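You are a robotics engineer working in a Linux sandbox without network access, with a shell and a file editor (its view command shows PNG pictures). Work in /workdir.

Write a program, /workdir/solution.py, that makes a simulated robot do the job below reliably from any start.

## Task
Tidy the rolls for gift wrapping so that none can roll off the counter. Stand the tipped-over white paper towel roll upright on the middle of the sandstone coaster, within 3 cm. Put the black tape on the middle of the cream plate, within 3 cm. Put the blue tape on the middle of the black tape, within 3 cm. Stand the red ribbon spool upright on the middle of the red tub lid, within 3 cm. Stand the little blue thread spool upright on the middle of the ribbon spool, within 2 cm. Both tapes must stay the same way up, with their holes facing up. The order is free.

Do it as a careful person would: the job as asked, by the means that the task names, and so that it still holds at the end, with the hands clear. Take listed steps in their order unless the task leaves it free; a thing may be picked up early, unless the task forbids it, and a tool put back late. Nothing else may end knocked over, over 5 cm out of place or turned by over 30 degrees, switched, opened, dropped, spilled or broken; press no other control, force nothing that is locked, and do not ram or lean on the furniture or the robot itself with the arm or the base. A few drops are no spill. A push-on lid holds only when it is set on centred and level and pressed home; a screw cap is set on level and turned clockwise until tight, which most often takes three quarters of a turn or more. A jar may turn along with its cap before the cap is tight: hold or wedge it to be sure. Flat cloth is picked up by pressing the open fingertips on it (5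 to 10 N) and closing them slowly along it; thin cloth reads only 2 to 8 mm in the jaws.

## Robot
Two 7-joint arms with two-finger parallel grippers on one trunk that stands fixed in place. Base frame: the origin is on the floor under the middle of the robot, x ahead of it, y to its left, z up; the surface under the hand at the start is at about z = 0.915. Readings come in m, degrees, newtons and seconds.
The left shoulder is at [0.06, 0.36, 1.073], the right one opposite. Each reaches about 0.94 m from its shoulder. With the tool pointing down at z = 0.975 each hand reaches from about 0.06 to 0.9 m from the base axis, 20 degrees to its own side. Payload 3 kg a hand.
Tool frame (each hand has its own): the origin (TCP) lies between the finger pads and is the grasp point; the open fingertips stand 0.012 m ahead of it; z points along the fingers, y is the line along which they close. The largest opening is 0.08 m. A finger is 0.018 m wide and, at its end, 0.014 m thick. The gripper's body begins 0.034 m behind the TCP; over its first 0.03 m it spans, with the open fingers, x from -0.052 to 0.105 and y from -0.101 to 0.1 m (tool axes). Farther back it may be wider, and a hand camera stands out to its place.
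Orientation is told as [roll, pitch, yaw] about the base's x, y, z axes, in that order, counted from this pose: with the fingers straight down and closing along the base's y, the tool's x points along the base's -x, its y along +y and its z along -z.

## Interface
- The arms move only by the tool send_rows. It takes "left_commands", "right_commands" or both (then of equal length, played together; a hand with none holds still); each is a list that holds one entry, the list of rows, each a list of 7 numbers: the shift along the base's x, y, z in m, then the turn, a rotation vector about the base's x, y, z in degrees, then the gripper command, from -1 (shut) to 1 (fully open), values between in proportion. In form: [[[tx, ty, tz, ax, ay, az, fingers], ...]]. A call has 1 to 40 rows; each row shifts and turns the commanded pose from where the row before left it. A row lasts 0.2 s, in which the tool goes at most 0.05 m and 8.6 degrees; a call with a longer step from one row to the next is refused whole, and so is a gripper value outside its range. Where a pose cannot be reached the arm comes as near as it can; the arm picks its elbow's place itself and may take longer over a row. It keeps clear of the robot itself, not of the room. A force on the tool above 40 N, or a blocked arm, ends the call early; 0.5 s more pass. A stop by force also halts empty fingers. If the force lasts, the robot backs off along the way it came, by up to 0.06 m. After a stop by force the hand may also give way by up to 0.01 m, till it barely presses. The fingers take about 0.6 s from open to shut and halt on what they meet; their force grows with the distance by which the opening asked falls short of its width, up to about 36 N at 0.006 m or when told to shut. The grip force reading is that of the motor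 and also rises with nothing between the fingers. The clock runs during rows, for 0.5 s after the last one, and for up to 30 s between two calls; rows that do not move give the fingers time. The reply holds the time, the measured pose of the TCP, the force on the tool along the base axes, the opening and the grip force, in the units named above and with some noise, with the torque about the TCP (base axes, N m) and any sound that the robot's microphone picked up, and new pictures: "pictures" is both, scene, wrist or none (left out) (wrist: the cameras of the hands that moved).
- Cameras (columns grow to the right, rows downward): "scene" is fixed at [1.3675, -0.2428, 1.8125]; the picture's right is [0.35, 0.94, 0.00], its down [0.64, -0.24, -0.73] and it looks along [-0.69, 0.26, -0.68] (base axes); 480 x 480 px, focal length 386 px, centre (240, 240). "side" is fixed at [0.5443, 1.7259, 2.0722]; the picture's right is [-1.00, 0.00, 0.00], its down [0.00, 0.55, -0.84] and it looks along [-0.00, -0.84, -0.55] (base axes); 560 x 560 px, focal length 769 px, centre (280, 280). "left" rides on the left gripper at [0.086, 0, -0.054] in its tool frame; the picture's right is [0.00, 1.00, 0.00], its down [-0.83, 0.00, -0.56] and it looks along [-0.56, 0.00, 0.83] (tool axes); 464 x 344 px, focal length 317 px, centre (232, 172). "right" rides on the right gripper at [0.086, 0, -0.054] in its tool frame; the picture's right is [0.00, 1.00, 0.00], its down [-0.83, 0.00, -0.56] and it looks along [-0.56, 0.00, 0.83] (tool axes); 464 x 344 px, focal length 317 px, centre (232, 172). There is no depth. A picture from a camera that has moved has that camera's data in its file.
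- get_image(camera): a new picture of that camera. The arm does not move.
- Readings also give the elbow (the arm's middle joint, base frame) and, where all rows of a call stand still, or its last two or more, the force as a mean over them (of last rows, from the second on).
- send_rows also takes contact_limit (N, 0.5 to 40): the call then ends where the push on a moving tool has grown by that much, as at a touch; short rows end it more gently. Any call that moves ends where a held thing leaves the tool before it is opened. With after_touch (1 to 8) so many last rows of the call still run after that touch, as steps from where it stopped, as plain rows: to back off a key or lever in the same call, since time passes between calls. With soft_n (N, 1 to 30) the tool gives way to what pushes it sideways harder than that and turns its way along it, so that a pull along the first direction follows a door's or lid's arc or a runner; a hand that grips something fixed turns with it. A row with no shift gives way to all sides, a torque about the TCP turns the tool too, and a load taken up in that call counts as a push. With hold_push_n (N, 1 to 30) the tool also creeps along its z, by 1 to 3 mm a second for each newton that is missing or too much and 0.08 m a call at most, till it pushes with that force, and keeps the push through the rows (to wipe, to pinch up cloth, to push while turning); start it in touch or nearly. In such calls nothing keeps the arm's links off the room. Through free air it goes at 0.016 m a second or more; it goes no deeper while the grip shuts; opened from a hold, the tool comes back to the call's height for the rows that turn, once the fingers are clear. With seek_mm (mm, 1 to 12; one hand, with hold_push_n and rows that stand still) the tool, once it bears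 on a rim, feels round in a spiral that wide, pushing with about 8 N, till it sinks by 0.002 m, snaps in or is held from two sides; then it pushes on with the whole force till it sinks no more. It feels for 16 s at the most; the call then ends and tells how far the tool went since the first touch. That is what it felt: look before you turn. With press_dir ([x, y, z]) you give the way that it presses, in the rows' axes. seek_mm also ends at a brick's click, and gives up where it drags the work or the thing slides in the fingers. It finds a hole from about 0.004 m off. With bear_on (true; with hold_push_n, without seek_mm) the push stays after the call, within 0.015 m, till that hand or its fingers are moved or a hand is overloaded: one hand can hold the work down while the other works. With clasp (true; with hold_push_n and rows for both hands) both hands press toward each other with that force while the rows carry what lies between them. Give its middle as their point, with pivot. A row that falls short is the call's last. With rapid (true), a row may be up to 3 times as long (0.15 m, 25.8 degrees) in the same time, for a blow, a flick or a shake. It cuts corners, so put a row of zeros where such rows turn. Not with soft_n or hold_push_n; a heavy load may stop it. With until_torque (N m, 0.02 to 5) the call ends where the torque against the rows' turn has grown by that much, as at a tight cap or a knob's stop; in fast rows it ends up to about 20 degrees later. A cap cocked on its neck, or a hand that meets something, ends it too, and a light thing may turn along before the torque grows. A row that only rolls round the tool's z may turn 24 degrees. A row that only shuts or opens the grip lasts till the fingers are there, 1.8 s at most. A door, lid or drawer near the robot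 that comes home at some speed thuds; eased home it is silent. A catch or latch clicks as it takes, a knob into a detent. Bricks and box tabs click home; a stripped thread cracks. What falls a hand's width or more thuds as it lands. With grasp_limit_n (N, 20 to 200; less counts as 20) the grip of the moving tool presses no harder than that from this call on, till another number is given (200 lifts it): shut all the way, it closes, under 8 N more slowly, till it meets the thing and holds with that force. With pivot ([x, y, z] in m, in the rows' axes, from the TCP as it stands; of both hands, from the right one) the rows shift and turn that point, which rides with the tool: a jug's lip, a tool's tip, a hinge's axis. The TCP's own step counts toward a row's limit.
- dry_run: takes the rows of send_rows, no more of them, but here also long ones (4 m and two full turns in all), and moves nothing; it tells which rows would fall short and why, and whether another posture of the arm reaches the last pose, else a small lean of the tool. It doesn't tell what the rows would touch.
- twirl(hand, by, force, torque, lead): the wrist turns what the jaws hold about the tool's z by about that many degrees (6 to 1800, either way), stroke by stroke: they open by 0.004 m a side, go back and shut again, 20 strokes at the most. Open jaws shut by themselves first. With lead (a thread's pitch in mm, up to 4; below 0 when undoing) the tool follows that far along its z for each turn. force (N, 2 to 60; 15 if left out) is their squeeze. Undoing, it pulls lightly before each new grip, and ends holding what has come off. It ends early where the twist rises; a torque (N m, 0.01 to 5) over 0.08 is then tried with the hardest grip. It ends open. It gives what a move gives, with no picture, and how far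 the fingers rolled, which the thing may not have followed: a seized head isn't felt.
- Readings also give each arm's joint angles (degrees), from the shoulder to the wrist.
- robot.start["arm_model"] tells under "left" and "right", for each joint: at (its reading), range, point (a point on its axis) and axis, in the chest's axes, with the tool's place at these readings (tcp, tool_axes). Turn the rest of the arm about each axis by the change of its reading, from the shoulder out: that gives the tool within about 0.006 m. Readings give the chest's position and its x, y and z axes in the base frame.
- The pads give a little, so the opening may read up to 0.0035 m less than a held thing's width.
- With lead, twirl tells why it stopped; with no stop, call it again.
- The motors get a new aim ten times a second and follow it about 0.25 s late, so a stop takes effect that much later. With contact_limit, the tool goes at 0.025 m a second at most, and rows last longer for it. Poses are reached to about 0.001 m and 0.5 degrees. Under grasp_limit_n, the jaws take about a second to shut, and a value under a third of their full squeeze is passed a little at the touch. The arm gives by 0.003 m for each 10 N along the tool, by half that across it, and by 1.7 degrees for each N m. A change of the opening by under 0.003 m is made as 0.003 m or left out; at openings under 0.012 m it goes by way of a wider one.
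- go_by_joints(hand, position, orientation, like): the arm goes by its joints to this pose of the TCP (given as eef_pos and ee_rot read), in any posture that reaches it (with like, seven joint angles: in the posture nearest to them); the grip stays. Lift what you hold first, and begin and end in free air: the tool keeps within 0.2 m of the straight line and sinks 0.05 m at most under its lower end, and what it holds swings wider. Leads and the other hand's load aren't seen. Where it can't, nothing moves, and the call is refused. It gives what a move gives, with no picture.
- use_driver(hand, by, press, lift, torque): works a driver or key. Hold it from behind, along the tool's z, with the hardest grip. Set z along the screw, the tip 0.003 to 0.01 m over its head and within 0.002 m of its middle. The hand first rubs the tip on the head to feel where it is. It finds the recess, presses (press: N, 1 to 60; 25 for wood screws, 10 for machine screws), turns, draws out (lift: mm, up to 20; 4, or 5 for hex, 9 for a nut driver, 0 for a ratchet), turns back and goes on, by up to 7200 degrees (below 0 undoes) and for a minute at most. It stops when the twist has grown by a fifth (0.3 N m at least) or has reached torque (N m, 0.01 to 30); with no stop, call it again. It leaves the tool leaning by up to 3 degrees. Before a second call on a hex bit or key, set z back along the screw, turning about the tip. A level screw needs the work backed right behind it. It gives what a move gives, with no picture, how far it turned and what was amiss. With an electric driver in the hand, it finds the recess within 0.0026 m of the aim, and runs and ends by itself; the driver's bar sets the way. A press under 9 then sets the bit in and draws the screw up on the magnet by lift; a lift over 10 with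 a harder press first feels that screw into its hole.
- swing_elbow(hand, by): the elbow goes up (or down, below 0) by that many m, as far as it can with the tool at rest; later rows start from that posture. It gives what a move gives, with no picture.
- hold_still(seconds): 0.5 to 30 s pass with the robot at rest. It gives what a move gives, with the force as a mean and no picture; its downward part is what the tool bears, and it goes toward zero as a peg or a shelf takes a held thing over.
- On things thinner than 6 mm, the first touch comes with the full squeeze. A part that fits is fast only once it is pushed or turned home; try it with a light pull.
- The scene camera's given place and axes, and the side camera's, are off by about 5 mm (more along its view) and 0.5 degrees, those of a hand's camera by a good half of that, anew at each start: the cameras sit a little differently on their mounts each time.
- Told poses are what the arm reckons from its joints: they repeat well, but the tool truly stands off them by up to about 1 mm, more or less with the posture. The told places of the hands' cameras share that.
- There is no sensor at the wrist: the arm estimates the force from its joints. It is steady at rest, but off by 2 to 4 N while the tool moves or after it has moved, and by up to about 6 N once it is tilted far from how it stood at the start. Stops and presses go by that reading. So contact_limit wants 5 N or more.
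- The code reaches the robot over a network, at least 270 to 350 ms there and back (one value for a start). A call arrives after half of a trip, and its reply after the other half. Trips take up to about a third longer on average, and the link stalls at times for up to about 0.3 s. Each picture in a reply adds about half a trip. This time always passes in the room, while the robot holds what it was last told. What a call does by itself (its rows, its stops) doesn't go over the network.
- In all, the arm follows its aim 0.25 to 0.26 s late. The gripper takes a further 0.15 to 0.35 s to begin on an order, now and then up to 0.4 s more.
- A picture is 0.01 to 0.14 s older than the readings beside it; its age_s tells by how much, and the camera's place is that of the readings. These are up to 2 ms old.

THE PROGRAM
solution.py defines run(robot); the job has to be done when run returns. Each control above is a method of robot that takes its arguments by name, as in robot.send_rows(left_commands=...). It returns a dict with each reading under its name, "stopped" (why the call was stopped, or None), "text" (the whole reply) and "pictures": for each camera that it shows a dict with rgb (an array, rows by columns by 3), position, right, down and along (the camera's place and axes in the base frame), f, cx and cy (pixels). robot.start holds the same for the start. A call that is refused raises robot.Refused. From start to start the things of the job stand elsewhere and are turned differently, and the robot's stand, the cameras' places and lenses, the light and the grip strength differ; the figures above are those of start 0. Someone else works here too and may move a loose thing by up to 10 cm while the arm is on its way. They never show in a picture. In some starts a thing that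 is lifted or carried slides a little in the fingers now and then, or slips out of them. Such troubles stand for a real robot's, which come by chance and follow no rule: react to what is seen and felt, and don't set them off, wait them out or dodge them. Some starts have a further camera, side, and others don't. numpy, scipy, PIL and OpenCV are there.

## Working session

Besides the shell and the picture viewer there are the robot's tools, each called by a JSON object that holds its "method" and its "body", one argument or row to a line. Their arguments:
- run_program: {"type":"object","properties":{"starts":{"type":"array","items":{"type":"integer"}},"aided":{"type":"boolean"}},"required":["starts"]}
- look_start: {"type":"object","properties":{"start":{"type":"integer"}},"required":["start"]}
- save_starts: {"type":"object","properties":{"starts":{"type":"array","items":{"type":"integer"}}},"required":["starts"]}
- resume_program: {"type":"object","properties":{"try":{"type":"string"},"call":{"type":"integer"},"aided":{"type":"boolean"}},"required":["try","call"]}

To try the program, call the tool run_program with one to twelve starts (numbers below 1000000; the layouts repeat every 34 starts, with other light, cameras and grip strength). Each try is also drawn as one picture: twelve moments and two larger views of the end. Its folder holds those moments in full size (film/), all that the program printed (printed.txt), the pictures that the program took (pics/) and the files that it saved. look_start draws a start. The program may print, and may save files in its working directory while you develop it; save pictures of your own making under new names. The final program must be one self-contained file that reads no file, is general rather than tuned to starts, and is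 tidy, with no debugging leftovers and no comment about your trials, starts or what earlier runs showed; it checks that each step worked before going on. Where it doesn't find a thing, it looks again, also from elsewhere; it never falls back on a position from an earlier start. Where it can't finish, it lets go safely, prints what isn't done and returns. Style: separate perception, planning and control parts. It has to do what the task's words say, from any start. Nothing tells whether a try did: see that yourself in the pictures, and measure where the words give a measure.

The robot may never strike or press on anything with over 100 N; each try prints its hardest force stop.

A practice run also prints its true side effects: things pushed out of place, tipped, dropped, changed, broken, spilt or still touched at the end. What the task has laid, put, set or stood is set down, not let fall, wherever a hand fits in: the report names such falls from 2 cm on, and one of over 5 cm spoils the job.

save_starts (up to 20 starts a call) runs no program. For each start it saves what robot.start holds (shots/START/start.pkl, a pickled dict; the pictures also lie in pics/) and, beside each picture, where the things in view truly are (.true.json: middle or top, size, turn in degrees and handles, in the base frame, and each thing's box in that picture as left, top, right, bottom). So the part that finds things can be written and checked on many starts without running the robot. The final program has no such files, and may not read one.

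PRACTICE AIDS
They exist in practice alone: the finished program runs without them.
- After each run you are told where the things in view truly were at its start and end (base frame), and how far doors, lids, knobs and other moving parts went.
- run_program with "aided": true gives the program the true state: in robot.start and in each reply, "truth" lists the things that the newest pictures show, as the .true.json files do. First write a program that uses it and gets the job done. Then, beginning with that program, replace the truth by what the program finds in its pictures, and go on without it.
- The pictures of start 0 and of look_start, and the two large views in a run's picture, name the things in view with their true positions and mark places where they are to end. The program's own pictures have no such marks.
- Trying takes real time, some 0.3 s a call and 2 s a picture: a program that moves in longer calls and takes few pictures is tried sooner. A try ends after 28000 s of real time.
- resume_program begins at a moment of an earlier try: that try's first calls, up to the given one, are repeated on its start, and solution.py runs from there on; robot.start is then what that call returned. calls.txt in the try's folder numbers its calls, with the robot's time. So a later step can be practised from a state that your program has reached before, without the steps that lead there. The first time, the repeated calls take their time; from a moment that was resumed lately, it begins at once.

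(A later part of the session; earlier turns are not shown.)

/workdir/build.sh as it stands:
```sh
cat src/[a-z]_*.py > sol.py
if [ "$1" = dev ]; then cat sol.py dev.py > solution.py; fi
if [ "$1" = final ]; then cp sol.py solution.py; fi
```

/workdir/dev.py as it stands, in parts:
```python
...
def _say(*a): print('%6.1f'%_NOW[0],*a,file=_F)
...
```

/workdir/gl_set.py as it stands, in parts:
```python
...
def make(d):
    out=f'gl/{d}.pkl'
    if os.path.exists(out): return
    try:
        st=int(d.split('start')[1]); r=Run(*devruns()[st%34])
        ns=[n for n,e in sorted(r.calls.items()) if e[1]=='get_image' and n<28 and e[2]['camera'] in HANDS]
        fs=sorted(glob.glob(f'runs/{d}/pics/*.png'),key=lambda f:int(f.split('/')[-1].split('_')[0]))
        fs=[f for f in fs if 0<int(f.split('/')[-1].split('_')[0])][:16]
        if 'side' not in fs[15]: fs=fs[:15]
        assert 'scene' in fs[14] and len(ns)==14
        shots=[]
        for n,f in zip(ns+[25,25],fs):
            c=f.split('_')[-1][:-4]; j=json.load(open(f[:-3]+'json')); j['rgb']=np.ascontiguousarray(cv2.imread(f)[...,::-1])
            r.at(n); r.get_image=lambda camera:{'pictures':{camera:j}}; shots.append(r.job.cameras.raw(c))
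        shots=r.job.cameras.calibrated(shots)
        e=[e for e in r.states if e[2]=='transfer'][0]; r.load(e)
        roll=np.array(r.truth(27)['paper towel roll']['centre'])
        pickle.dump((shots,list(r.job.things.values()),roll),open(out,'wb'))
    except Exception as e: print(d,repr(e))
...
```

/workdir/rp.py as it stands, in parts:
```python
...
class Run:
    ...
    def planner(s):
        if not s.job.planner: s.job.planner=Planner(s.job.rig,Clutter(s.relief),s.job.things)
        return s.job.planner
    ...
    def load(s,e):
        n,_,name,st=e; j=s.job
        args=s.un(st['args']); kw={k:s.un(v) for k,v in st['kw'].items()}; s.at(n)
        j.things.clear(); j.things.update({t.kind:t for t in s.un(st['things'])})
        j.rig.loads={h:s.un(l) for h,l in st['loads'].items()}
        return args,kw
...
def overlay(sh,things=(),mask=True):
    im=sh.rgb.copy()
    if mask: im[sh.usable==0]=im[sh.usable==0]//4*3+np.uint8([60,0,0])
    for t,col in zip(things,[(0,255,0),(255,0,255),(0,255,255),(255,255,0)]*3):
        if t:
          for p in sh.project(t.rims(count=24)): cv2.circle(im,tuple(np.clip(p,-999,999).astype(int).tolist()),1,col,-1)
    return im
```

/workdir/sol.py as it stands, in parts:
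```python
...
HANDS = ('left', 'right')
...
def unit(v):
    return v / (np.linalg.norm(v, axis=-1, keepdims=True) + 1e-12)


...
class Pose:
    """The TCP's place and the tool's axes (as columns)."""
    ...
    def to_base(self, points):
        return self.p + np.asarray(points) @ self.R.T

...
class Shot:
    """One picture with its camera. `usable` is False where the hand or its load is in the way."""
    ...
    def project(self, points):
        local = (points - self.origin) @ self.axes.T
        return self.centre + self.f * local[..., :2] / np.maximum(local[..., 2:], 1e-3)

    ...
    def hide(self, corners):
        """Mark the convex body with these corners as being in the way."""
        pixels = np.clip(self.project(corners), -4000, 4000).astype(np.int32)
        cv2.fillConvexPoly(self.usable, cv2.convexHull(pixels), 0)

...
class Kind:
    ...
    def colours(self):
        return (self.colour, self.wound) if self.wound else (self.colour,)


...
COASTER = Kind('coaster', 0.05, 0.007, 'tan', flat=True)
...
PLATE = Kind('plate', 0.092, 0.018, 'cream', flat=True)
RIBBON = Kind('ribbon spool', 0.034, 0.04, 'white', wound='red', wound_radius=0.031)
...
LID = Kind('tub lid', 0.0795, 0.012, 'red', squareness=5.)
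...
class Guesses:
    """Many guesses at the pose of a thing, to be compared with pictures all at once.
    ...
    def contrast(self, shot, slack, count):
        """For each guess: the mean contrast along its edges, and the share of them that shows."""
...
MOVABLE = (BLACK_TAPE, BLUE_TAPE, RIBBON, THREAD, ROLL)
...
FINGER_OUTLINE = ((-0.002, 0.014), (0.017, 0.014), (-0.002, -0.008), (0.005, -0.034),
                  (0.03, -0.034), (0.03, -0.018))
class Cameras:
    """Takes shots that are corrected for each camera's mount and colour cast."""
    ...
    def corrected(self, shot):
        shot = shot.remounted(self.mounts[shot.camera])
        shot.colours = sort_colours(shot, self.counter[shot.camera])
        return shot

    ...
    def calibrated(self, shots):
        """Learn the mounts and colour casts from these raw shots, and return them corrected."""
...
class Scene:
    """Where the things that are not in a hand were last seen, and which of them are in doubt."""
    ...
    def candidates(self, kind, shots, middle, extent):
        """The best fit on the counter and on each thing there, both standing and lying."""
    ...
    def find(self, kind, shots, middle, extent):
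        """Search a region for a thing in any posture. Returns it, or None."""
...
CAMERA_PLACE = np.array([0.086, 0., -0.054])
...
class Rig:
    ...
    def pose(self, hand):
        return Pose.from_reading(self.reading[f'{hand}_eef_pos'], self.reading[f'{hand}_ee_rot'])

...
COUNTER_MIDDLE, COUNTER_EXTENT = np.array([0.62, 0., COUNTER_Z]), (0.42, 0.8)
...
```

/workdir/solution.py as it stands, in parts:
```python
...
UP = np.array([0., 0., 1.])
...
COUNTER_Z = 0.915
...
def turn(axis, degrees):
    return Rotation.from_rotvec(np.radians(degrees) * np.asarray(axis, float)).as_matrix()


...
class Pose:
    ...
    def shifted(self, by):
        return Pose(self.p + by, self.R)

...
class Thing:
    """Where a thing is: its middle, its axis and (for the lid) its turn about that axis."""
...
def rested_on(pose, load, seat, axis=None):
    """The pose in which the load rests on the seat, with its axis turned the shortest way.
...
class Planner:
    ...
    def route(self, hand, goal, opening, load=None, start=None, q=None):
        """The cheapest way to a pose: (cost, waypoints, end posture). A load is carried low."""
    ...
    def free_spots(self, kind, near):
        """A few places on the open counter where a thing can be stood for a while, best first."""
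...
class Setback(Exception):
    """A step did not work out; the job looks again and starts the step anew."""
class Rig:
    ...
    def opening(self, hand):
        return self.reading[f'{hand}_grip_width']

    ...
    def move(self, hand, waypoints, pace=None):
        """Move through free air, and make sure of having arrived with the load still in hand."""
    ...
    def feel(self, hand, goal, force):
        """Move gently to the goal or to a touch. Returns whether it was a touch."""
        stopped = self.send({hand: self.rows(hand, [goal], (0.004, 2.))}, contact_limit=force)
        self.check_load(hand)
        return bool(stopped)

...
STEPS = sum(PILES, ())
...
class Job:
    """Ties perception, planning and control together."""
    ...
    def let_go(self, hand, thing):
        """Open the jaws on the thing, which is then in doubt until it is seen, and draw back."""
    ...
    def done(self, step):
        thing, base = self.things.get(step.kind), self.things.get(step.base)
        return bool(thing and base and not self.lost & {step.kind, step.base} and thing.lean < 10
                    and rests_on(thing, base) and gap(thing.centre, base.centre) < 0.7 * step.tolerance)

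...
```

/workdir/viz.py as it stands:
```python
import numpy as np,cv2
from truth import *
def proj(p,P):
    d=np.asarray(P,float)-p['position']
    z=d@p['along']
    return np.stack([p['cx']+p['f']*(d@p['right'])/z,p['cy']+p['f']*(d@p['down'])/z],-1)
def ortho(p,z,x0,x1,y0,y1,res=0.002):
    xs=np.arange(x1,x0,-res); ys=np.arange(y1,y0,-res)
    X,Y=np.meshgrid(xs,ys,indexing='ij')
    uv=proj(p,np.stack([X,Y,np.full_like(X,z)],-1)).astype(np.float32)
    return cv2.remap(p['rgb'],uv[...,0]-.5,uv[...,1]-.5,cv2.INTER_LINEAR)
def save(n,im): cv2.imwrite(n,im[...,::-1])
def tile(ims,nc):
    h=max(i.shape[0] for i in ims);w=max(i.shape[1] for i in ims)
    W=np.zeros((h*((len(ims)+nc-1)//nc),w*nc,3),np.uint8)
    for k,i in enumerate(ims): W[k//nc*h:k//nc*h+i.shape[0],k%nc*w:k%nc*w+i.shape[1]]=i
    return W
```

```bash
cd /workdir && cat > off.py <<'E'
"""Offline shots from the pictures of a plain run (fingers masked as fully open)."""
from rp import *
import json
CAM=np.array([[0,1,0],[-0.83,0,-0.56],[-0.56,0,0.83]]); CAM=unit(CAM)
def raw(f):
    c=f.split('_')[-1][:-4]; j=json.load(open(f[:-3]+'json')); j['rgb']=np.ascontiguousarray(cv2.imread(f)[...,::-1])
    sh=Shot(c,j); sh.n=int(f.split('/')[-1].split('_')[0])
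    if c in HANDS:
        R=sh.axes.T@CAM; pose=Pose(sh.origin-R@CAMERA_PLACE,R)
        finger=np.array([[x,0.04+y,z] for x in (-0.012,0.012) for y,z in FINGER_OUTLINE])
        for side in (-1,1): sh.hide(pose.to_base(finger*[1,side,1]))
    return sh
class Off:
    def __init__(s,d):
        s.fs={int(f.split('/')[-1].split('_')[0]):f for f in glob.glob(f'runs/{d}/pics/*.png')}
        ns=[n for n in sorted(s.fs) if n>0][:16]
        if 'side' not in s.fs[ns[15]]: ns=ns[:15]
        s.cam=Cameras.__new__(Cameras); s.cam.counter={}
        s.survey=s.cam.calibrated([raw(s.fs[n]) for n in ns])
        class Rg:
            held=staticmethod(lambda h:None)
        s.scene=Scene(Rg); hands=[x for x in s.survey if x.camera in HANDS]
        for kind in (PLATE,COASTER,LID)+MOVABLE: s.scene.find(kind,hands,COUNTER_MIDDLE,COUNTER_EXTENT)
    def shots(s,*ns): return [s.cam.corrected(raw(s.fs[n])) for n in ns if n in s.fs]
E
cat > t_256.py <<'E'
from off import *
o=Off('040_start256'); sc=o.scene
t=sc.find(RIBBON,o.shots(122,125),np.array([.36,.43,0]),0.16); print(t)
ims=[]
for n in (122,125,130,131,134,136,139,145,148,151,155,158,161,164,170,171,173,175,180):
    (sh,)=o.shots(n); g=Guesses(RIBBON,t.centre[None],t.axis); c,s=g.contrast(sh,0.003,48); print(n,c,s)
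    if n in (122,125,130,134,136,139,145,180):
        p=sh.project(t.centre).astype(int); r=60 if n not in (130,180) else 120
        def crop(im): return cv2.resize(cv2.getRectSubPix(im,(2*r,2*r),tuple(map(float,p))),(200,200),interpolation=cv2.INTER_NEAREST)
        ims+= [crop(overlay(sh,[t],False)),crop(np.dstack([sh.colours['red'],sh.colours['white'],sh.colours['white']]))]
save('v.png',tile(ims,8))
for ns,ext in (((134,136),.16),((134,136,139),.32),([134,136,139]+list(range(145,172)),None)):
    S_=o.shots(*ns)
    print(ns,[(f.centre,f.axis,round(f.quality,2),round(f.weight,2)) for f in sc.candidates(RIBBON,S_,np.r_[t.centre[:2],0] if ext else COUNTER_MIDDLE*[1,1,0],ext or COUNTER_EXTENT) if f])
E
python t_256.py
```

```text
Thing(kind=Kind(name='ribbon spool', radius=0.034, height=0.04, colour='white', core=0.0, wound='red', wound_radius=0.031, squareness=2.0, flat=False), centre=array([0.377, 0.41 , 0.949]), axis=array([-0.937,  0.35 ,  0.   ]), spin=0.0, quality=0.701934960415287, weight=0.7067664445452053)
122 [0.702] [1.]
125 [0.305] [1.]
130 [0.218] [1.]
131 [0.201] [1.]
134 [0.397] [1.]
136 [0.346] [1.]
139 [0.216] [1.]
145 [0.439] [1.]
148 [0.552] [1.]
151 [0.436] [1.]
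155 [0.] [0.]
158 [0.] [0.]
161 [0.291] [1.]
164 [0.] [0.]
170 [0.023] [1.]
171 [0.169] [1.]
173 [0.679] [1.]
175 [0.294] [1.]
180 [0.496] [1.]
(134, 136) [(array([0.374, 0.418, 0.935]), array([0., 0., 1.]), 0.18, 0.0), (array([0.378, 0.411, 0.949]), array([ 0.943, -0.334,  0.   ]), 0.38, 0.44)]
(134, 136, 139) [(array([0.164, 0.337, 0.935]), array([0., 0., 1.]), 0.36, 0.09), (array([0.378, 0.411, 0.949]), array([-0.943,  0.332,  0.   ]), 0.37, 0.51)]
[134, 136, 139, 145, 146, 147, 148, 149, 150, 151, 152, 153, 154, 155, 156, 157, 158, 159, 160, 161, 162, 163, 164, 165, 166, 167, 168, 169, 170, 171] [(array([ 0.698, -0.454,  0.935]), array([0., 0., 1.]), 0.24, 0.18), (array([ 0.702, -0.45 ,  0.949]), array([-0.332,  0.943,  0.   ]), 0.26, 0.27), (array([ 0.36 , -0.021,  0.956]), array([0.968, 0.252, 0.   ]), 0.44, -0.08)]
```

View /workdir/v.png

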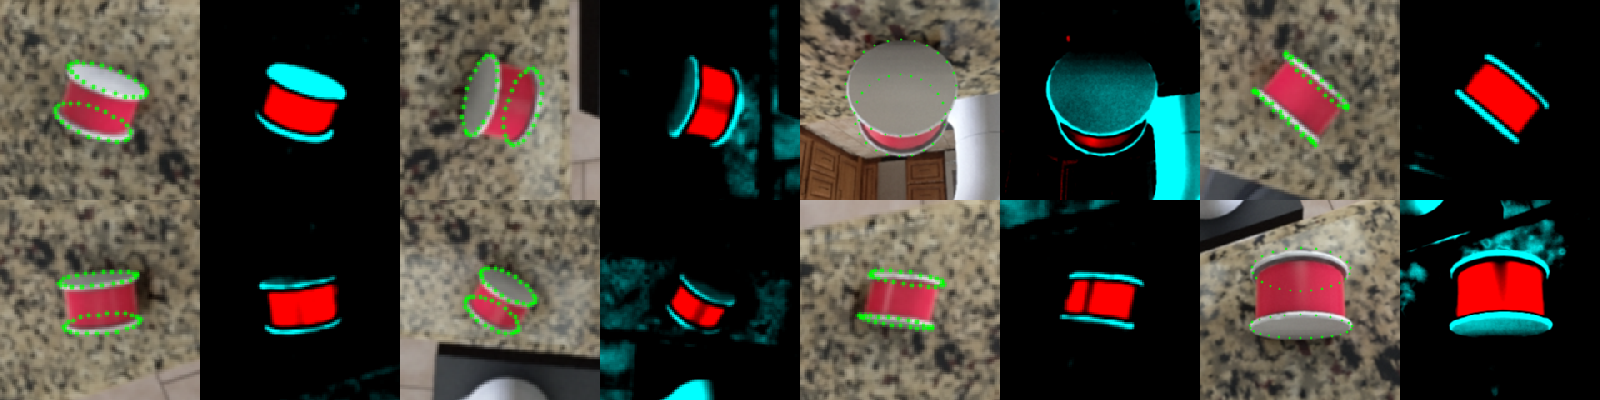

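```bash
cd /workdir && grep -l "spool slipped" runs/*/printed.txt | tr '\n' ' '; echo; cat > t_ls.py <<'E'
from rp import *
import re
for d in sorted(glob.glob('runs/*/log.pkl')):
    m=re.match(r'runs/(\d+)_start(\d+)',d)
    if int(m[1])<8: continue
    try: r=Run(m[1],m[2])
    except Exception as e: continue
    L=[(e[0],e[2],t[1],np.round(t[2],3).tolist()) for e in r.states for t in e[3]['things'] if 'spool' in t[1] and abs(t[3][2])<0.5]
    if L: print(d,L[0],L[-1][0])
E
python t_ls.py; head -50 inject.py; head -30 inject2.py; head -30 inject3.py
```

```text
runs/007_start17/printed.txt runs/017_start129/printed.txt runs/018_start133/printed.txt runs/018_start141/printed.txt runs/036_start238/printed.txt runs/040_start256/printed.txt 
runs/018_start141/log.pkl (137, 'look_closely', 'thread spool', [0.379, 0.404, 0.93]) 143

# ---- fault injection ----
PILES=PILES[2:]; STEPS=sum(PILES,())
def _inject():
    pick,set_down=Job.pick,Job.set_down; n=[0,0]
    def rnd(self): return np.random.default_rng(int(abs(self.rig.robot.start['left_eef_pos'][0])*1e5)+sum(n))
    def p(self,hand,kind,grasp):
        pick(self,hand,kind,grasp)
        if not n[0]:
            n[0]=1; a=rnd(self).choice([-14,-8,8,14]); T=turn([0,1,0],a); L=self.rig.loads[hand]
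            self.rig.loads[hand]=replace(L,centre=T@L.centre,axis=T@L.axis); _say('INJECT turn',a)
    def s(self,hand,seat):
        _say('TRUE before set_down',_TRUE['paper towel roll'],_d(self.rig.held(hand)))
        if not n[1] and gap(seat,self.things[COASTER].centre)<0.02:
            n[1]=1; held=self.rig.held(hand); pose=self.rig.pose(hand)
            b=bearing(np.array([0.75,0.,0])-seat)+rnd(self).uniform(-50,50); _say('INJECT fall toward',b)
            T=turn(np.cross(UP,heading(b)),19); foot=held.centre-UP*0.14
            self.rig.move(hand,[Pose(foot+T@(pose.p-foot)+0.012*UP,T@pose.R)],self.rig.CAREFUL)
            self.rig.feel(hand,self.rig.pose(hand).shifted(-0.06*UP),6)
            return self.let_go(hand,Thing(ROLL,seat+0.14*UP))
        set_down(self,hand,seat)
    Job.pick,Job.set_down=p,s
_inject()

# ---- fault injection ----
PILES=PILES[2:]; STEPS=sum(PILES,())
def _inject():
    f=Job.has_slid; n=[0]
    def g(self,hand,goal,seat):
        if not n[0]:
            n[0]=1; h=self.rig.held(hand); d=0.07
            self.rig.loads[hand]=replace(h,centre=h.centre+d*h.axis*np.sign(h.axis[2])).into_tool(self.rig.pose(hand)); goal=goal.shifted(-d*UP); _say('INJECT slide')
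        r=f(self,hand,goal,seat); _say('has_slid',r,_d(self.rig.held(hand))); return r
    Job.has_slid=g
_inject()

# ---- fault injection ----
def _work(self):
    self.survey(); rig=self.rig
    for hand,p,a in (('left',[0.597,-0.009,1.336],[0,-18,-116]),('right',[0.6,0.015,1.34],[0,-18,116]),('left',[0.8,0.5,1.3],[0,0,0]),('right',[0.88,-0.45,1.25],[0,12,166])):
        goal=Pose.from_reading(p,a); _say('INJECT stretch',hand)
        self.guarded(rig.move,hand,[goal]); self.guarded(rig.move,hand,[goal.shifted(UP*0.1)]); self.guarded(self.rest)
Job.work=_work
```

```bash
cd /workdir && cat > inject4.py <<'E'

# ---- fault injection ----
PILES=PILES[1:2]; STEPS=sum(PILES,())
def _inject():
    pick=Job.pick; done=set()
    def p(self,hand,kind,grasp):
        pick(self,hand,kind,grasp)
        if kind in done: return
        done.add(kind); rig=self.rig; load=rig.loads[hand]
        rnd=np.random.default_rng(int(abs(rig.robot.start['left_eef_pos'][0])*1e5)+len(done))
        near=np.r_[rig.held(hand).centre[:2]+rnd.uniform(-0.05,0.12,2)*[1,-1],COUNTER_Z]
        for spot in self.planner.free_spots(kind,near):
            for yaw in rnd.permutation(np.arange(0,360,20)):
                for tilt in (rnd.permutation([-1,1])*58):
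                    R0=rested_on(rig.pose(hand),load,spot).R
                    R=turn(UP,yaw)@R0@turn([0,1,0],tilt)
                    if R[2,2]>-0.6: continue
                    half=replace(load,axis=R@load.axis).half_height
                    goal=Pose(spot+UP*(half+0.012)-R@load.centre,R)
                    cost,way,_=self.planner.route(hand,goal.shifted(UP*0.04),rig.opening(hand),load)
                    if cost<100 and self.planner.route(hand,goal,rig.opening(hand),load)[0]<200:
                        _say('INJECT lay',kind.name,spot,yaw,tilt)
                        rig.move(hand,way); rig.feel(hand,goal,6)
                        self.let_go(hand,Thing(kind,spot+UP*kind.height/2)); self.dropped.add(kind)
                        raise Setback('injected drop')
        _say('INJECT none',kind.name)
    Job.pick=p
_inject()
E
sh build.sh dev; cat inject4.py >> solution.py; cat dev.py | head -80
```

```text
# ---- development logging ----
import pickle as _pk, time as _time, traceback as _tb, resource as _rs, warnings as _w
_w.filterwarnings('ignore',message='Gimbal')
_F=open('log.txt','w',buffering=1)
_TN={ROLL:'paper towel roll',COASTER:'sandstone coaster',BLACK_TAPE:'duct tape',BLUE_TAPE:'masking tape',PLATE:'side plate',RIBBON:'ribbon spool',THREAD:'thread spool',LID:'food tub lid'}
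_TRUE={}; _NOW=[0.,0]
np.set_printoptions(precision=1,suppress=True,linewidth=220)
def _say(*a): print('%6.1f'%_NOW[0],*a,file=_F)
def _dump(*x):
    with open('log.pkl','ab') as f: _pk.dump(x,f)
def _ang(p): return Rotation.from_matrix(p.R @ TOOL_DOWN).as_euler('xyz', degrees=True)
def _v(x,k=1000): return '('+' '.join('%.0f'%(k*y) for y in x)+')'
class _Robot:
    def __init__(s,r): s._r=r; s.start=r.start; s.Refused=r.Refused; s.n=0; s.note('start',{},r.start)
    def note(s,name,k,r):
        _NOW[:]=r.get('time_s',_NOW[0]),s.n
        tr=r.get('truth'); tr=tr['things'] if isinstance(tr,dict) else tr
        for t in tr or []: _TRUE[t['name']]=t
        q=dict(r); q.pop('text',None)
        q['pictures']={c:dict(p,rgb=cv2.imencode('.jpg',p['rgb'][...,::-1],[1,92])[1]) for c,p in r.get('pictures',{}).items()}
        _dump(s.n,name,k,q)
    def __getattr__(s,name):
        def call(**k):
            s.n+=1
            try: r=getattr(s._r,name)(**k)
            except s.Refused as e: _say('  #%d REFUSED'%s.n,name,e); raise
            s.note(name,k,r)
            if name!='get_image':
                hs=[h for h in HANDS if h+'_commands' in k] or [k.get('hand') or 'left']
                h=hs[0]
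                _say('  #%d'%s.n,name[:4],''.join(x[0] for x in hs),len(k.get(h+'_commands',[[]])[0]),_v(r[h+'_eef_pos']),_v(r[h+'_ee_rot'],1),'q',_v(r[h+'_joint angles'],1),'F',_v(r[h+'_force'],1),'w %.1f/%.0f'%(r[h+'_grip_width']*1000,r[h+'_grasp_force']),(r['stopped'] or '')[:70],*[l for l in r.get('text','').split('\n') if 'sound' in l.lower()])
            return r
        return call
def _d(x):
    if isinstance(x,Kind): return x.name
    if isinstance(x,Step): return x.kind.name
    if isinstance(x,Thing):
        t=_TRUE.get(_TN[x.kind]); e=' err%s t%s'%(_v(x.centre-t['centre']),t.get('tilt')) if t else ''
        return '<%s %s l%.0f b%.0f q%.2f w%.2f%s>'%(x.kind.name,_v(x.centre),x.lean,bearing(x.axis),x.quality,x.weight,e)
    if isinstance(x,Plan): return '<plan %.0f %s g%s%s r%s%s>'%(x.cost,x.hand,_v(x.grasp.pose.p),_v(_ang(x.grasp.pose),1),_v(x.release.p),_v(_ang(x.release),1))
    if isinstance(x,Pose): return '<%s%s>'%(_v(x.p),_v(_ang(x),1))
    if isinstance(x,Shot): return x.camera[:2]+str(x.n)
    if isinstance(x,(list,tuple)): return '['+' '.join(_d(y) for y in x[:4])+']'
    if isinstance(x,np.ndarray): return _v(np.degrees(x),1) if x.shape==(7,) else _v(x)
    if isinstance(x,float): return '%.2f'%x
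    return str(x)[:30] if isinstance(x,(str,bool,int,type(None))) else ''
def _plain(x):
    if isinstance(x,Kind): return ('K',x.name)
    if isinstance(x,Thing): return ('T',x.kind.name,x.centre,x.axis,x.spin,x.quality,x.weight)
    if isinstance(x,Shot): return ('S',x.n)
    if isinstance(x,Pose): return ('P',x.p,x.R)
    if isinstance(x,(list,tuple)): return [_plain(y) for y in x]
    return x
_JOB=[]
def _wrap(cls,name,pre=False):
    f=getattr(cls,name)
    def g(self,*a,**k):
        if pre: name=='rest' or _say(name,*map(_d,a))
        else:
            j=_JOB[0]; _dump(_NOW[1],'state',name,dict(args=_plain(a),kw={q:_plain(v) for q,v in k.items()},things=_plain(list(j.things.values())),loads={h:_plain(l) for h,l in j.rig.loads.items()}))
        t=_time.process_time()
        try: r=f(self,*a,**k)
        except Setback as e:
            if not hasattr(e,'said'): _say('SETBACK in',name,e); e.said=1
            raise
        except Exception as e:
            if not hasattr(e,'said'): _say('EXC',_tb.format_exc()); e.said=1
            raise
        if not pre:
            shown=[r,self.rig.held(a[0])] if name=='has_turned' else r
            if name=='confirm': shown=[a[0] not in self.lost,self.things[a[0]]]
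            if name=='best_release': shown=r[:2]; a=a[:1]
            _say(' ',name,*[_d(x) if not isinstance(x,Thing) else x.kind.name for x in a[:2]],'->',_d(shown),'%.1fs'%(_time.process_time()-t))
        return r
    setattr(cls,name,g)
for _n in ('attempt','pick','line_up','set_down','put_aside','lower_anywhere','let_go','find_again','inspect','move_aside','survey','rest','give_up_load','draw_out'): _wrap(Job,_n,True)
for _n in ('find','track','look_closely','confirm'): _wrap(Scene,_n)
_wrap(Job,'has_turned')
```

{"method": "run_program", "body": {
  "starts": [1,5,9,14,18,22,27,31],
  "aided": true
}}

```text
start 1: the program ran to its end; ended at 317 s after 150 calls; force stops 0; side effects: none; picture: runs/041_start1/film.png
truly, at the start (base frame, m): paper towel roll middle [0.769, -0.378, 0.951], turned 76.0 degrees; sandstone coaster middle [0.721, -0.218, 0.918], turned 13.0 degrees; duct tape middle [0.329, -0.251, 0.939], turned -66.0 degrees; side plate middle [0.321, 0.122, 0.924], turned 169.0 degrees; masking tape middle [0.576, 0.259, 0.927], turned 111.0 degrees; ribbon spool middle [0.367, 0.309, 0.935], turned -163.0 degrees; food tub lid middle [0.713, 0.584, 1.013], turned 64.0 degrees; thread spool middle [0.474, 0.35, 0.931], turned -18.0 degrees; gift box lid middle [0.592, 0.059, 1.174], turned -72.0 degrees; pink gift box middle [0.592, 0.059, 1.118], turned -72.0 degrees; gift box lid middle [0.588, 0.055, 1.038], turned -81.0 degrees; balloons pack middle [0.77, 0.27, 1.024], turned -100.0 degrees; treat bags pack middle [0.805, -0.02, 1.02], turned -76.0 degrees; cake candles pack middle [0.756, 0.01, 1.008], turned -84.0 degrees; pink gift box middle [0.588, 0.055, 0.981], turned -81.0 degrees; ribbed tumbler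 middle [0.55, -0.388, 0.989], turned -14.0 degrees
truly, at the end (base frame, m): paper towel roll middle [0.769, -0.378, 0.951], turned 76.0 degrees; sandstone coaster middle [0.721, -0.218, 0.918], turned 13.0 degrees; duct tape middle [0.329, -0.251, 0.939], turned -66.0 degrees; side plate middle [0.321, 0.122, 0.924], turned 169.0 degrees; masking tape middle [0.576, 0.259, 0.927], turned 111.0 degrees; ribbon spool middle [0.715, 0.584, 1.038], turned -90.0 degrees; food tub lid middle [0.713, 0.584, 1.013], turned 64.0 degrees; thread spool middle [0.716, 0.583, 1.074], turned -41.0 degrees; ribbed tumbler middle [0.305, -0.685, 1.001], turned -47.0 degrees; ribbed tumbler middle [0.55, -0.388, 0.989], turned -14.0 degrees; tall glass middle [0.44, -0.755, 0.994], turned -90.0 degrees
truly, parts that move: outlet reset button slides from 0 (shut) to 4 (open) mm: 0 at the start, 0 to 0 on the way, 0 at the end
91 s: injected drop
Done: the ribbon spool upright on the middle of the tub lid
Done: the thread spool upright on the middle of the ribbon spool

start 5: the program ran to its end; ended at 230 s after 113 calls; force stops 0; side effects: none; picture: runs/041_start5/film.png
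truly, at the start (base frame, m): paper towel roll middle [0.819, -0.478, 0.951], turned 76.0 degrees; sandstone coaster middle [0.515, -0.194, 0.918], turned -167.0 degrees; duct tape middle [0.404, -0.334, 0.939], turned -91.0 degrees; side plate middle [0.404, 0.061, 0.924], turned 136.0 degrees; masking tape middle [0.641, 0.2, 0.927], turned 84.0 degrees; ribbon spool middle [0.473, 0.379, 0.935], turned 175.0 degrees; food tub lid middle [0.719, 0.434, 1.013], turned -145.0 degrees; thread spool middle [0.327, 0.398, 0.931], turned -22.0 degrees; gift box lid middle [0.642, -0.041, 1.174], turned -72.0 degrees; pink gift box middle [0.642, -0.041, 1.118], turned -72.0 degrees; gift box lid middle [0.638, -0.045, 1.038], turned -81.0 degrees; pink gift box middle [0.638, -0.045, 0.981], turned -81.0 degrees; food tub middle [0.719, 0.434, 0.961], turned -145.0 degrees; cake candles pack middle [0.806, -0.09, 1.008], turned -84.0 degrees; balloons pack middle [0.82, 0.17, 1.024], turned -100.0 degrees; ribbed tumbler middle [0.6, -0.488, 0.989], turned -14.0 degrees
truly, at the end (base frame, m): paper towel roll middle [0.819, -0.478, 0.951], turned 76.0 degrees; sandstone coaster middle [0.515, -0.194, 0.918], turned -167.0 degrees; duct tape middle [0.404, -0.334, 0.939], turned -91.0 degrees; side plate middle [0.404, 0.061, 0.924], turned 136.0 degrees; masking tape middle [0.641, 0.2, 0.927], turned 84.0 degrees; ribbon spool middle [0.719, 0.433, 1.038], turned 175.0 degrees; food tub lid middle [0.719, 0.434, 1.013], turned -145.0 degrees; thread spool middle [0.72, 0.433, 1.074], turned 159.0 degrees; ribbed tumbler middle [0.6, -0.488, 0.989], turned -14.0 degrees
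141 s: injected drop
Done: the ribbon spool upright on the middle of the tub lid
Done: the thread spool upright on the middle of the ribbon spool

start 9: the program ran to its end; ended at 276 s after 134 calls; force stops 0; side effects: thread spool tipped; picture: runs/041_start9/film.png
truly, at the start (base frame, m): paper towel roll middle [0.819, -0.478, 0.951], turned 76.0 degrees; sandstone coaster middle [0.643, -0.316, 0.918], turned -130.0 degrees; duct tape middle [0.417, -0.271, 0.939], turned 0.0 degrees; side plate middle [0.41, -0.021, 0.924], turned -28.0 degrees; masking tape middle [0.61, 0.219, 0.927], turned -169.0 degrees; ribbon spool middle [0.419, 0.448, 0.935], turned 84.0 degrees; food tub lid middle [0.857, 0.405, 1.013], turned -47.0 degrees; thread spool middle [0.483, 0.373, 0.931], turned -17.0 degrees; gift box lid middle [0.642, -0.041, 1.174], turned -72.0 degrees; pink gift box middle [0.642, -0.041, 1.118], turned -72.0 degrees; gift box lid middle [0.638, -0.045, 1.038], turned -81.0 degrees; pink gift box middle [0.638, -0.045, 0.981], turned -81.0 degrees; cake candles pack middle [0.806, -0.09, 1.008], turned -84.0 degrees; ribbed tumbler middle [0.6, -0.488, 0.989], turned -14.0 degrees; treat bags pack middle [0.855, -0.12, 1.02], turned -76.0 degrees; balloons pack middle [0.82, 0.17, 1.024], turned -100.0 degrees
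truly, at the end (base frame, m): paper towel roll middle [0.819, -0.478, 0.951], turned 76.0 degrees; sandstone coaster middle [0.643, -0.316, 0.918], turned -130.0 degrees; duct tape middle [0.417, -0.271, 0.939], turned 0.0 degrees; side plate middle [0.41, -0.021, 0.924], turned -28.0 degrees; masking tape middle [0.61, 0.219, 0.927], turned -169.0 degrees; ribbon spool middle [0.857, 0.407, 1.038], turned -150.0 degrees; food tub lid middle [0.857, 0.405, 1.013], turned -47.0 degrees; thread spool middle [0.853, 0.407, 1.074], turned -56.0 degrees; ribbed tumbler middle [0.6, -0.488, 0.989], turned -14.0 degrees
85 s: injected drop
184 s: injected drop
Done: the ribbon spool upright on the middle of the tub lid
Done: the thread spool upright on the middle of the ribbon spool

start 14: the program ran to its end; ended at 181 s after 93 calls; force stops 0; side effects: none; picture: runs/041_start14/film.png
truly, at the start (base frame, m): paper towel roll middle [0.769, -0.378, 0.951], turned 76.0 degrees; sandstone coaster middle [0.501, -0.181, 0.918], turned -78.0 degrees; duct tape middle [0.325, -0.151, 0.939], turned 109.0 degrees; side plate middle [0.337, 0.111, 0.924], turned -74.0 degrees; masking tape middle [0.493, 0.324, 0.927], turned 180.0 degrees; ribbon spool middle [0.517, 0.459, 0.935], turned -122.0 degrees; food tub lid middle [0.769, 0.54, 1.013], turned 125.0 degrees; thread spool middle [0.32, 0.618, 0.931], turned -9.0 degrees; gift box lid middle [0.592, 0.059, 1.174], turned -72.0 degrees; pink gift box middle [0.592, 0.059, 1.118], turned -72.0 degrees; gift box lid middle [0.588, 0.055, 1.038], turned -81.0 degrees; pink gift box middle [0.588, 0.055, 0.981], turned -81.0 degrees; cake candles pack middle [0.756, 0.01, 1.008],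 turned -84.0 degrees; treat bags pack middle [0.805, -0.02, 1.02], turned -76.0 degrees; streamers pack middle [0.807, 0.14, 1.036], turned -90.0 degrees; balloons pack middle [0.77, 0.27, 1.024], turned -100.0 degrees
truly, at the end (base frame, m): paper towel roll middle [0.769, -0.378, 0.951], turned 76.0 degrees; sandstone coaster middle [0.501, -0.181, 0.918], turned -78.0 degrees; duct tape middle [0.325, -0.151, 0.939], turned 109.0 degrees; side plate middle [0.337, 0.111, 0.924], turned -74.0 degrees; masking tape middle [0.493, 0.324, 0.927], turned 180.0 degrees; ribbon spool middle [0.77, 0.54, 1.038], turned -137.0 degrees; food tub lid middle [0.769, 0.54, 1.013], turned 125.0 degrees; thread spool middle [0.769, 0.541, 1.074], turned -26.0 degrees; ribbed tumbler middle [0.305, -0.685, 1.001], turned -47.0 degrees; ribbed tumbler middle [0.55, -0.388, 0.989], turned -14.0 degrees
truly, parts that move: outlet reset button slides from 0 (shut) to 4 (open) mm: 0 at the start, 0 to 0 on the way, 0 at the end
Done: the ribbon spool upright on the middle of the tub lid
Done: the thread spool upright on the middle of the ribbon spool

start 18: the program ran to its end; ended at 369 s after 162 calls; force stops 0; side effects: none; picture: runs/041_start18/film.png
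truly, at the start (base frame, m): paper towel roll middle [0.819, -0.478, 0.951], turned 76.0 degrees; sandstone coaster middle [0.596, -0.243, 0.918], turned 84.0 degrees; duct tape middle [0.416, -0.277, 0.939], turned 125.0 degrees; side plate middle [0.449, -0.032, 0.924], turned 82.0 degrees; masking tape middle [0.55, 0.279, 0.927], turned 33.0 degrees; ribbon spool middle [0.355, 0.428, 0.935], turned 0.0 degrees; food tub lid middle [0.839, 0.477, 1.013], turned 160.0 degrees; thread spool middle [0.511, 0.552, 0.931], turned 134.0 degrees; gift box lid middle [0.642, -0.041, 1.174], turned -72.0 degrees; pink gift box middle [0.642, -0.041, 1.118], turned -72.0 degrees; gift box lid middle [0.638, -0.045, 1.038], turned -81.0 degrees; pink gift box middle [0.638, -0.045, 0.981], turned -81.0 degrees; cake candles pack middle [0.806, -0.09, 1.008], turned -84.0 degrees; ribbed tumbler middle [0.6, -0.488, 0.989], turned -14.0 degrees; treat bags pack middle [0.855, -0.12, 1.02], turned -76.0 degrees; paper straws pack middle [0.92, -0.105, 1.041], turned -94.0 degrees
truly, at the end (base frame, m): paper towel roll middle [0.819, -0.478, 0.951], turned 76.0 degrees; sandstone coaster middle [0.596, -0.243, 0.918], turned 84.0 degrees; duct tape middle [0.416, -0.277, 0.939], turned 125.0 degrees; side plate middle [0.449, -0.032, 0.924], turned 82.0 degrees; masking tape middle [0.55, 0.279, 0.927], turned 33.0 degrees; ribbon spool middle [0.839, 0.477, 1.038], turned -143.0 degrees; food tub lid middle [0.839, 0.477, 1.013], turned 160.0 degrees; thread spool middle [0.839, 0.478, 1.074], turned 51.0 degrees; ribbed tumbler middle [0.6, -0.488, 0.989], turned -14.0 degrees
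88 s: injected drop
111 s: the ribbon spool is not where it was
141 s: the ribbon spool slipped
279 s: the thread spool slipped
Done: the ribbon spool upright on the middle of the tub lid
Done: the thread spool upright on the middle of the ribbon spool

start 22: the program ran to its end; ended at 293 s after 133 calls; force stops 0; side effects: none; picture: runs/041_start22/film.png
truly, at the start (base frame, m): paper towel roll middle [0.869, -0.428, 0.951], turned 76.0 degrees; sandstone coaster middle [0.685, -0.231, 0.918], turned 176.0 degrees; duct tape middle [0.412, -0.27, 0.939], turned 171.0 degrees; side plate middle [0.448, 0.067, 0.924], turned -90.0 degrees; masking tape middle [0.671, 0.449, 0.927], turned 175.0 degrees; ribbon spool middle [0.413, 0.413, 0.935], turned -142.0 degrees; food tub lid middle [0.848, 0.476, 1.013], turned 154.0 degrees; thread spool middle [0.542, 0.27, 0.931], turned -179.0 degrees; gift box lid middle [0.692, 0.009, 1.174], turned -72.0 degrees; pink gift box middle [0.692, 0.009, 1.118], turned -72.0 degrees; gift box lid middle [0.688, 0.005, 1.038], turned -81.0 degrees; pink gift box middle [0.688, 0.005, 0.981], turned -81.0 degrees; cake candles pack middle [0.856, -0.04, 1.008], turned -84.0 degrees; ribbed tumbler middle [0.65, -0.438, 0.989], turned -14.0 degrees; treat bags pack middle [0.905, -0.07, 1.02], turned -76.0 degrees; balloons pack middle [0.87, 0.22, 1.024], turned -100.0 degrees
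truly, at the end (base frame, m): paper towel roll middle [0.869, -0.428, 0.951], turned 76.0 degrees; sandstone coaster middle [0.685, -0.231, 0.918], turned 176.0 degrees; duct tape middle [0.412, -0.27, 0.939], turned 171.0 degrees; side plate middle [0.448, 0.067, 0.924], turned -90.0 degrees; masking tape middle [0.671, 0.449, 0.927], turned 175.0 degrees; ribbon spool middle [0.85, 0.479, 1.038], turned -92.0 degrees; food tub lid middle [0.848, 0.476, 1.013], turned 154.0 degrees; thread spool middle [0.848, 0.479, 1.074], turned -138.0 degrees; ribbed tumbler middle [0.405, -0.735, 1.001], turned -47.0 degrees
94 s: injected drop
201 s: injected drop
Done: the ribbon spool upright on the middle of the tub lid
Done: the thread spool upright on the middle of the ribbon spool

start 27: the program ran to its end; ended at 348 s after 154 calls; force stops 0; side effects: thread spool tipped; picture: runs/041_start27/film.png
truly, at the start (base frame, m): paper towel roll middle [0.819, -0.378, 0.951], turned 76.0 degrees; sandstone coaster middle [0.631, -0.096, 0.918], turned 116.0 degrees; duct tape middle [0.439, -0.141, 0.939], turned -63.0 degrees; side plate middle [0.458, 0.1, 0.924], turned -178.0 degrees; masking tape middle [0.584, 0.384, 0.927], turned -139.0 degrees; ribbon spool middle [0.341, 0.407, 0.935], turned -42.0 degrees; food tub lid middle [0.792, 0.535, 1.013], turned -158.0 degrees; thread spool middle [0.341, 0.542, 0.931], turned -154.0 degrees; gift box lid middle [0.642, 0.059, 1.174], turned -72.0 degrees; pink gift box middle [0.642, 0.059, 1.118], turned -72.0 degrees; gift box lid middle [0.638, 0.055, 1.038], turned -81.0 degrees; pink gift box middle [0.638, 0.055, 0.981], turned -81.0 degrees; cake candles pack middle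 [0.806, 0.01, 1.008], turned -84.0 degrees; treat bags pack middle [0.855, -0.02, 1.02], turned -76.0 degrees; ribbed tumbler middle [0.6, -0.388, 0.989], turned -14.0 degrees; streamers pack middle [0.857, 0.141, 1.036], turned -90.0 degrees
truly, at the end (base frame, m): paper towel roll middle [0.819, -0.378, 0.951], turned 76.0 degrees; sandstone coaster middle [0.631, -0.096, 0.918], turned 116.0 degrees; duct tape middle [0.439, -0.141, 0.939], turned -63.0 degrees; side plate middle [0.458, 0.1, 0.924], turned -178.0 degrees; masking tape middle [0.584, 0.384, 0.927], turned -139.0 degrees; ribbon spool middle [0.793, 0.536, 1.038], turned 2.0 degrees; food tub lid middle [0.792, 0.535, 1.013], turned -158.0 degrees; thread spool middle [0.793, 0.536, 1.074], turned 155.0 degrees; ribbed tumbler middle [0.355, -0.685, 1.001], turned -47.0 degrees; ribbed tumbler middle [0.6, -0.388, 0.989], turned -14.0 degrees
truly, parts that move: outlet test button slides from 0 (shut) to 2 (open) mm: -0 at the start, -0 to -0 on the way, -0 at the end; outlet reset button slides from 0 (shut) to 4 (open) mm: 0 at the start, 0 to 0 on the way, 0 at the end
86 s: injected drop
205 s: the thread spool slipped
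238 s: the ribbon spool cannot be reached with this grasp
Done: the ribbon spool upright on the middle of the tub lid
Done: the thread spool upright on the middle of the ribbon spool

start 31: the program ran to its end; ended at 307 s after 145 calls; force stops 0; side effects: none; picture: runs/041_start31/film.png
truly, at the start (base frame, m): paper towel roll middle [0.819, -0.428, 0.951], turned 76.0 degrees; sandstone coaster middle [0.624, -0.19, 0.918], turned 154.0 degrees; duct tape middle [0.39, -0.291, 0.939], turned -124.0 degrees; side plate middle [0.375, 0.03, 0.924], turned -2.0 degrees; masking tape middle [0.625, 0.19, 0.927], turned -54.0 degrees; ribbon spool middle [0.433, 0.393, 0.935], turned -47.0 degrees; food tub lid middle [0.821, 0.477, 1.013], turned -148.0 degrees; thread spool middle [0.319, 0.535, 0.931], turned -15.0 degrees; gift box lid middle [0.642, 0.009, 1.174], turned -72.0 degrees; pink gift box middle [0.642, 0.009, 1.118], turned -72.0 degrees; gift box lid middle [0.638, 0.005, 1.038], turned -81.0 degrees; pink gift box middle [0.638, 0.005, 0.981], turned -81.0 degrees; cake candles pack middle [0.806, -0.04, 1.008], turned -84.0 degrees; treat bags pack middle [0.855, -0.07, 1.02], turned -76.0 degrees; ribbed tumbler middle [0.6, -0.438, 0.989], turned -14.0 degrees; paper straws pack middle [0.92, -0.055, 1.041], turned -94.0 degrees
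truly, at the end (base frame, m): paper towel roll middle [0.819, -0.428, 0.951], turned 76.0 degrees; sandstone coaster middle [0.624, -0.19, 0.918], turned 154.0 degrees; duct tape middle [0.39, -0.291, 0.939], turned -124.0 degrees; side plate middle [0.375, 0.03, 0.924], turned -2.0 degrees; masking tape middle [0.625, 0.19, 0.927], turned -54.0 degrees; ribbon spool middle [0.823, 0.478, 1.038], turned -39.0 degrees; food tub lid middle [0.821, 0.477, 1.013], turned -148.0 degrees; thread spool middle [0.822, 0.478, 1.074], turned 157.0 degrees; ribbed tumbler middle [0.355, -0.735, 1.001], turned -47.0 degrees; ribbed tumbler middle [0.6, -0.438, 0.989], turned -14.0 degrees
truly, parts that move: end cabinet drawer slides from 0 (shut) to 420 (open) mm: 0 at the start, 0 to 0 on the way, 0 at the end
84 s: injected drop
111 s: the ribbon spool is not where it was
217 s: injected drop
Done: the ribbon spool upright on the middle of the tub lid
Done: the thread spool upright on the middle of the ribbon spool
```

```bash
cd /workdir && cp final_038.py solution.py && for s in 1 5 9 18 22 27 31; do echo "== $s"; grep -v '  #' runs/041_start$s/log.txt | grep -E "INJECT|SETBACK|EXC|(find|track|look_closely) (ribbon|thread).* (l[6-9][0-9]|None)" | cut -c1-150; done
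```

```text
== 1
  71.7 INJECT lay ribbon spool [0.3 0.4 0.9] 160 -58
  90.7 SETBACK in attempt injected drop
  98.3   look_closely ribbon spool [le43 le45] -> None 0.1s
 183.2 INJECT none thread spool
 224.8   find thread spool [le106 le108] -> None 0.8s
 228.9   find thread spool [le106 le108 le110] -> <thread spool (531 695 930) l90 b73 q0.59 w1.19 err(2 0 0) t90> 1.2s
 228.9   look_closely thread spool [le106 le108 le110] -> None 0.2s
 246.1   track thread spool [le116] -> <thread spool (531 696 930) l90 b71 q0.55 w0.40 err(2 1 0) t90> 0.1s
 248.6   track thread spool [le118] -> <thread spool (531 696 930) l90 b72 q0.67 w0.52 err(2 1 0) t90> 0.1s
== 5
  69.6 INJECT none ribbon spool
 123.2 INJECT lay thread spool [0.4 0.3 0.9] 100 -58
 141.1 SETBACK in attempt injected drop
 149.9   find thread spool [le73 le75] -> <thread spool (392 340 930) l90 b108 q0.60 w0.78 err(0 -0 0) t90> 0.2s
 149.9   look_closely thread spool [le73 le75] -> None 0.1s
 160.5   track thread spool [le79] -> <thread spool (392 340 930) l90 b107 q0.71 w0.56 err(0 -0 0) t90> 0.1s
 163.7   track thread spool [le81] -> <thread spool (392 340 930) l90 b109 q0.78 w0.63 err(0 -0 0) t90> 0.1s
== 9
  70.2 INJECT lay ribbon spool [0.6 0.4 0.9] 40 58
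  84.7 SETBACK in attempt injected drop
  92.0   look_closely ribbon spool [le43 le45] -> None 0.1s
 171.2 INJECT lay thread spool [0.5 0.3 0.9] 20 58
 184.5 SETBACK in attempt injected drop
 190.7   find thread spool [le93 le95] -> <thread spool (469 246 930) l90 b149 q0.59 w0.79 err(-1 1 0) t90> 0.3s
 190.7   look_closely thread spool [le93 le95] -> None 0.1s
 201.4   track thread spool [le99] -> <thread spool (469 245 929) l80 b151 q0.80 w0.65 err(-1 0 -0) t90> 0.1s
 203.7   track thread spool [le101] -> <thread spool (469 245 929) l80 b151 q0.78 w0.63 err(-1 0 -0) t90> 0.1s
== 18
  69.8 INJECT lay ribbon spool [0.4 0.4 0.9] 180 -58
  88.0 SETBACK in attempt injected drop
  95.1   look_closely ribbon spool [le43 le45] -> None 0.1s
 111.2 SETBACK in pick the ribbon spool is not where it was
 118.7   look_closely ribbon spool [le53 le55] -> None 0.1s
 140.6 SETBACK in pick the ribbon spool slipped
 155.0   find ribbon spool [le72 le74] -> <ribbon spool (379 310 949) l90 b127 q0.55 w0.74 err(-0 1 0) t90> 0.2s
 155.0   look_closely ribbon spool [le72 le74] -> None 0.1s
 169.5   track ribbon spool [le78] -> <ribbon spool (379 310 949) l90 b127 q0.55 w0.74 err(-0 1 0) t90> 0.1s
 171.6   track ribbon spool [le80] -> <ribbon spool (379 310 949) l90 b127 q0.55 w0.74 err(-0 1 0) t90> 0.1s
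 245.7 INJECT none thread spool
 278.8 SETBACK in line_up the thread spool slipped
 292.9   look_closely thread spool [le122 le124] -> None 0.1s
== 22
  80.5 INJECT lay ribbon spool [0.5 0.4 0.9] 320 58
  94.5 SETBACK in attempt injected drop
 102.9   look_closely ribbon spool [le43 le45] -> None 0.1s
 185.0 INJECT lay thread spool [0.6 0.3 0.9] 120 58
 200.8 SETBACK in attempt injected drop
 212.2   find thread spool [le93 le95] -> <thread spool (630 322 930) l90 b114 q0.56 w0.76 err(-0 4 0) t90> 0.6s
 212.2   look_closely thread spool [le93 le95] -> None 0.1s
 224.5   track thread spool [le99] -> <thread spool (631 319 930) l90 b114 q0.79 w0.64 err(1 1 0) t90> 0.1s
 226.8   track thread spool [le101] -> <thread spool (631 319 930) l90 b114 q0.83 w0.68 err(1 1 0) t90> 0.1s
== 27
  71.0 INJECT lay ribbon spool [0.4 0.4 0.9] 100 -58
  86.3 SETBACK in attempt injected drop
  94.2   look_closely ribbon spool [le43 le45] -> None 0.1s
 171.8 INJECT none thread spool
 205.4 SETBACK in line_up the thread spool slipped
 217.9   find thread spool [le93 le95] -> <thread spool (596 605 930) l90 b100 q0.49 w0.42 err(-0 0 0) t90> 0.7s
 217.9   look_closely thread spool [le93 le95] -> None 0.1s
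 228.2   track thread spool [le99] -> <thread spool (595 607 926) l77 b101 q0.58 w0.43 err(-1 2 -3) t90> 0.1s
 230.4   track thread spool [le101] -> <thread spool (594 612 923) l90 b101 q0.60 w0.45 err(-2 7 -6) t90> 0.1s
 238.4 SETBACK in line_up the ribbon spool cannot be reached with this grasp
 272.2   find thread spool [le114 le116] -> <thread spool (592 604 930) l90 b104 q0.61 w0.60 err(0 1 0) t90> 0.5s
 272.2   look_closely thread spool [le114 le116] -> None 0.1s
 282.1   track thread spool [le120] -> <thread spool (592 604 930) l90 b104 q0.61 w0.60 err(0 1 0) t90> 0.1s
 284.3   track thread spool [le122] -> <thread spool (592 604 930) l90 b104 q0.61 w0.60 err(0 1 0) t90> 0.1s
== 31
  70.3 INJECT lay ribbon spool [0.5 0.3 0.9] 0 -58
  83.8 SETBACK in attempt injected drop
  91.4   look_closely ribbon spool [le43 le45] -> None 0.1s
 111.1 SETBACK in pick the ribbon spool is not where it was
 119.3   look_closely ribbon spool [le55 le57] -> None 0.1s
 197.7 INJECT lay thread spool [0.4 0.4 0.9] 160 -58
 216.8 SETBACK in attempt injected drop
 224.4   find thread spool [le105 le107] -> <thread spool (418 431 930) l90 b171 q0.53 w0.61 err(-2 1 0) t90> 0.2s
 224.4   look_closely thread spool [le105 le107] -> None 0.1s
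 237.9   track thread spool [le111] -> <thread spool (418 431 930) l90 b171 q0.53 w0.61 err(-2 1 0) t90> 0.1s
 240.3   track thread spool [le113] -> <thread spool (419 432 930) l90 b170 q0.80 w0.65 err(-1 2 0) t90> 0.1s
```

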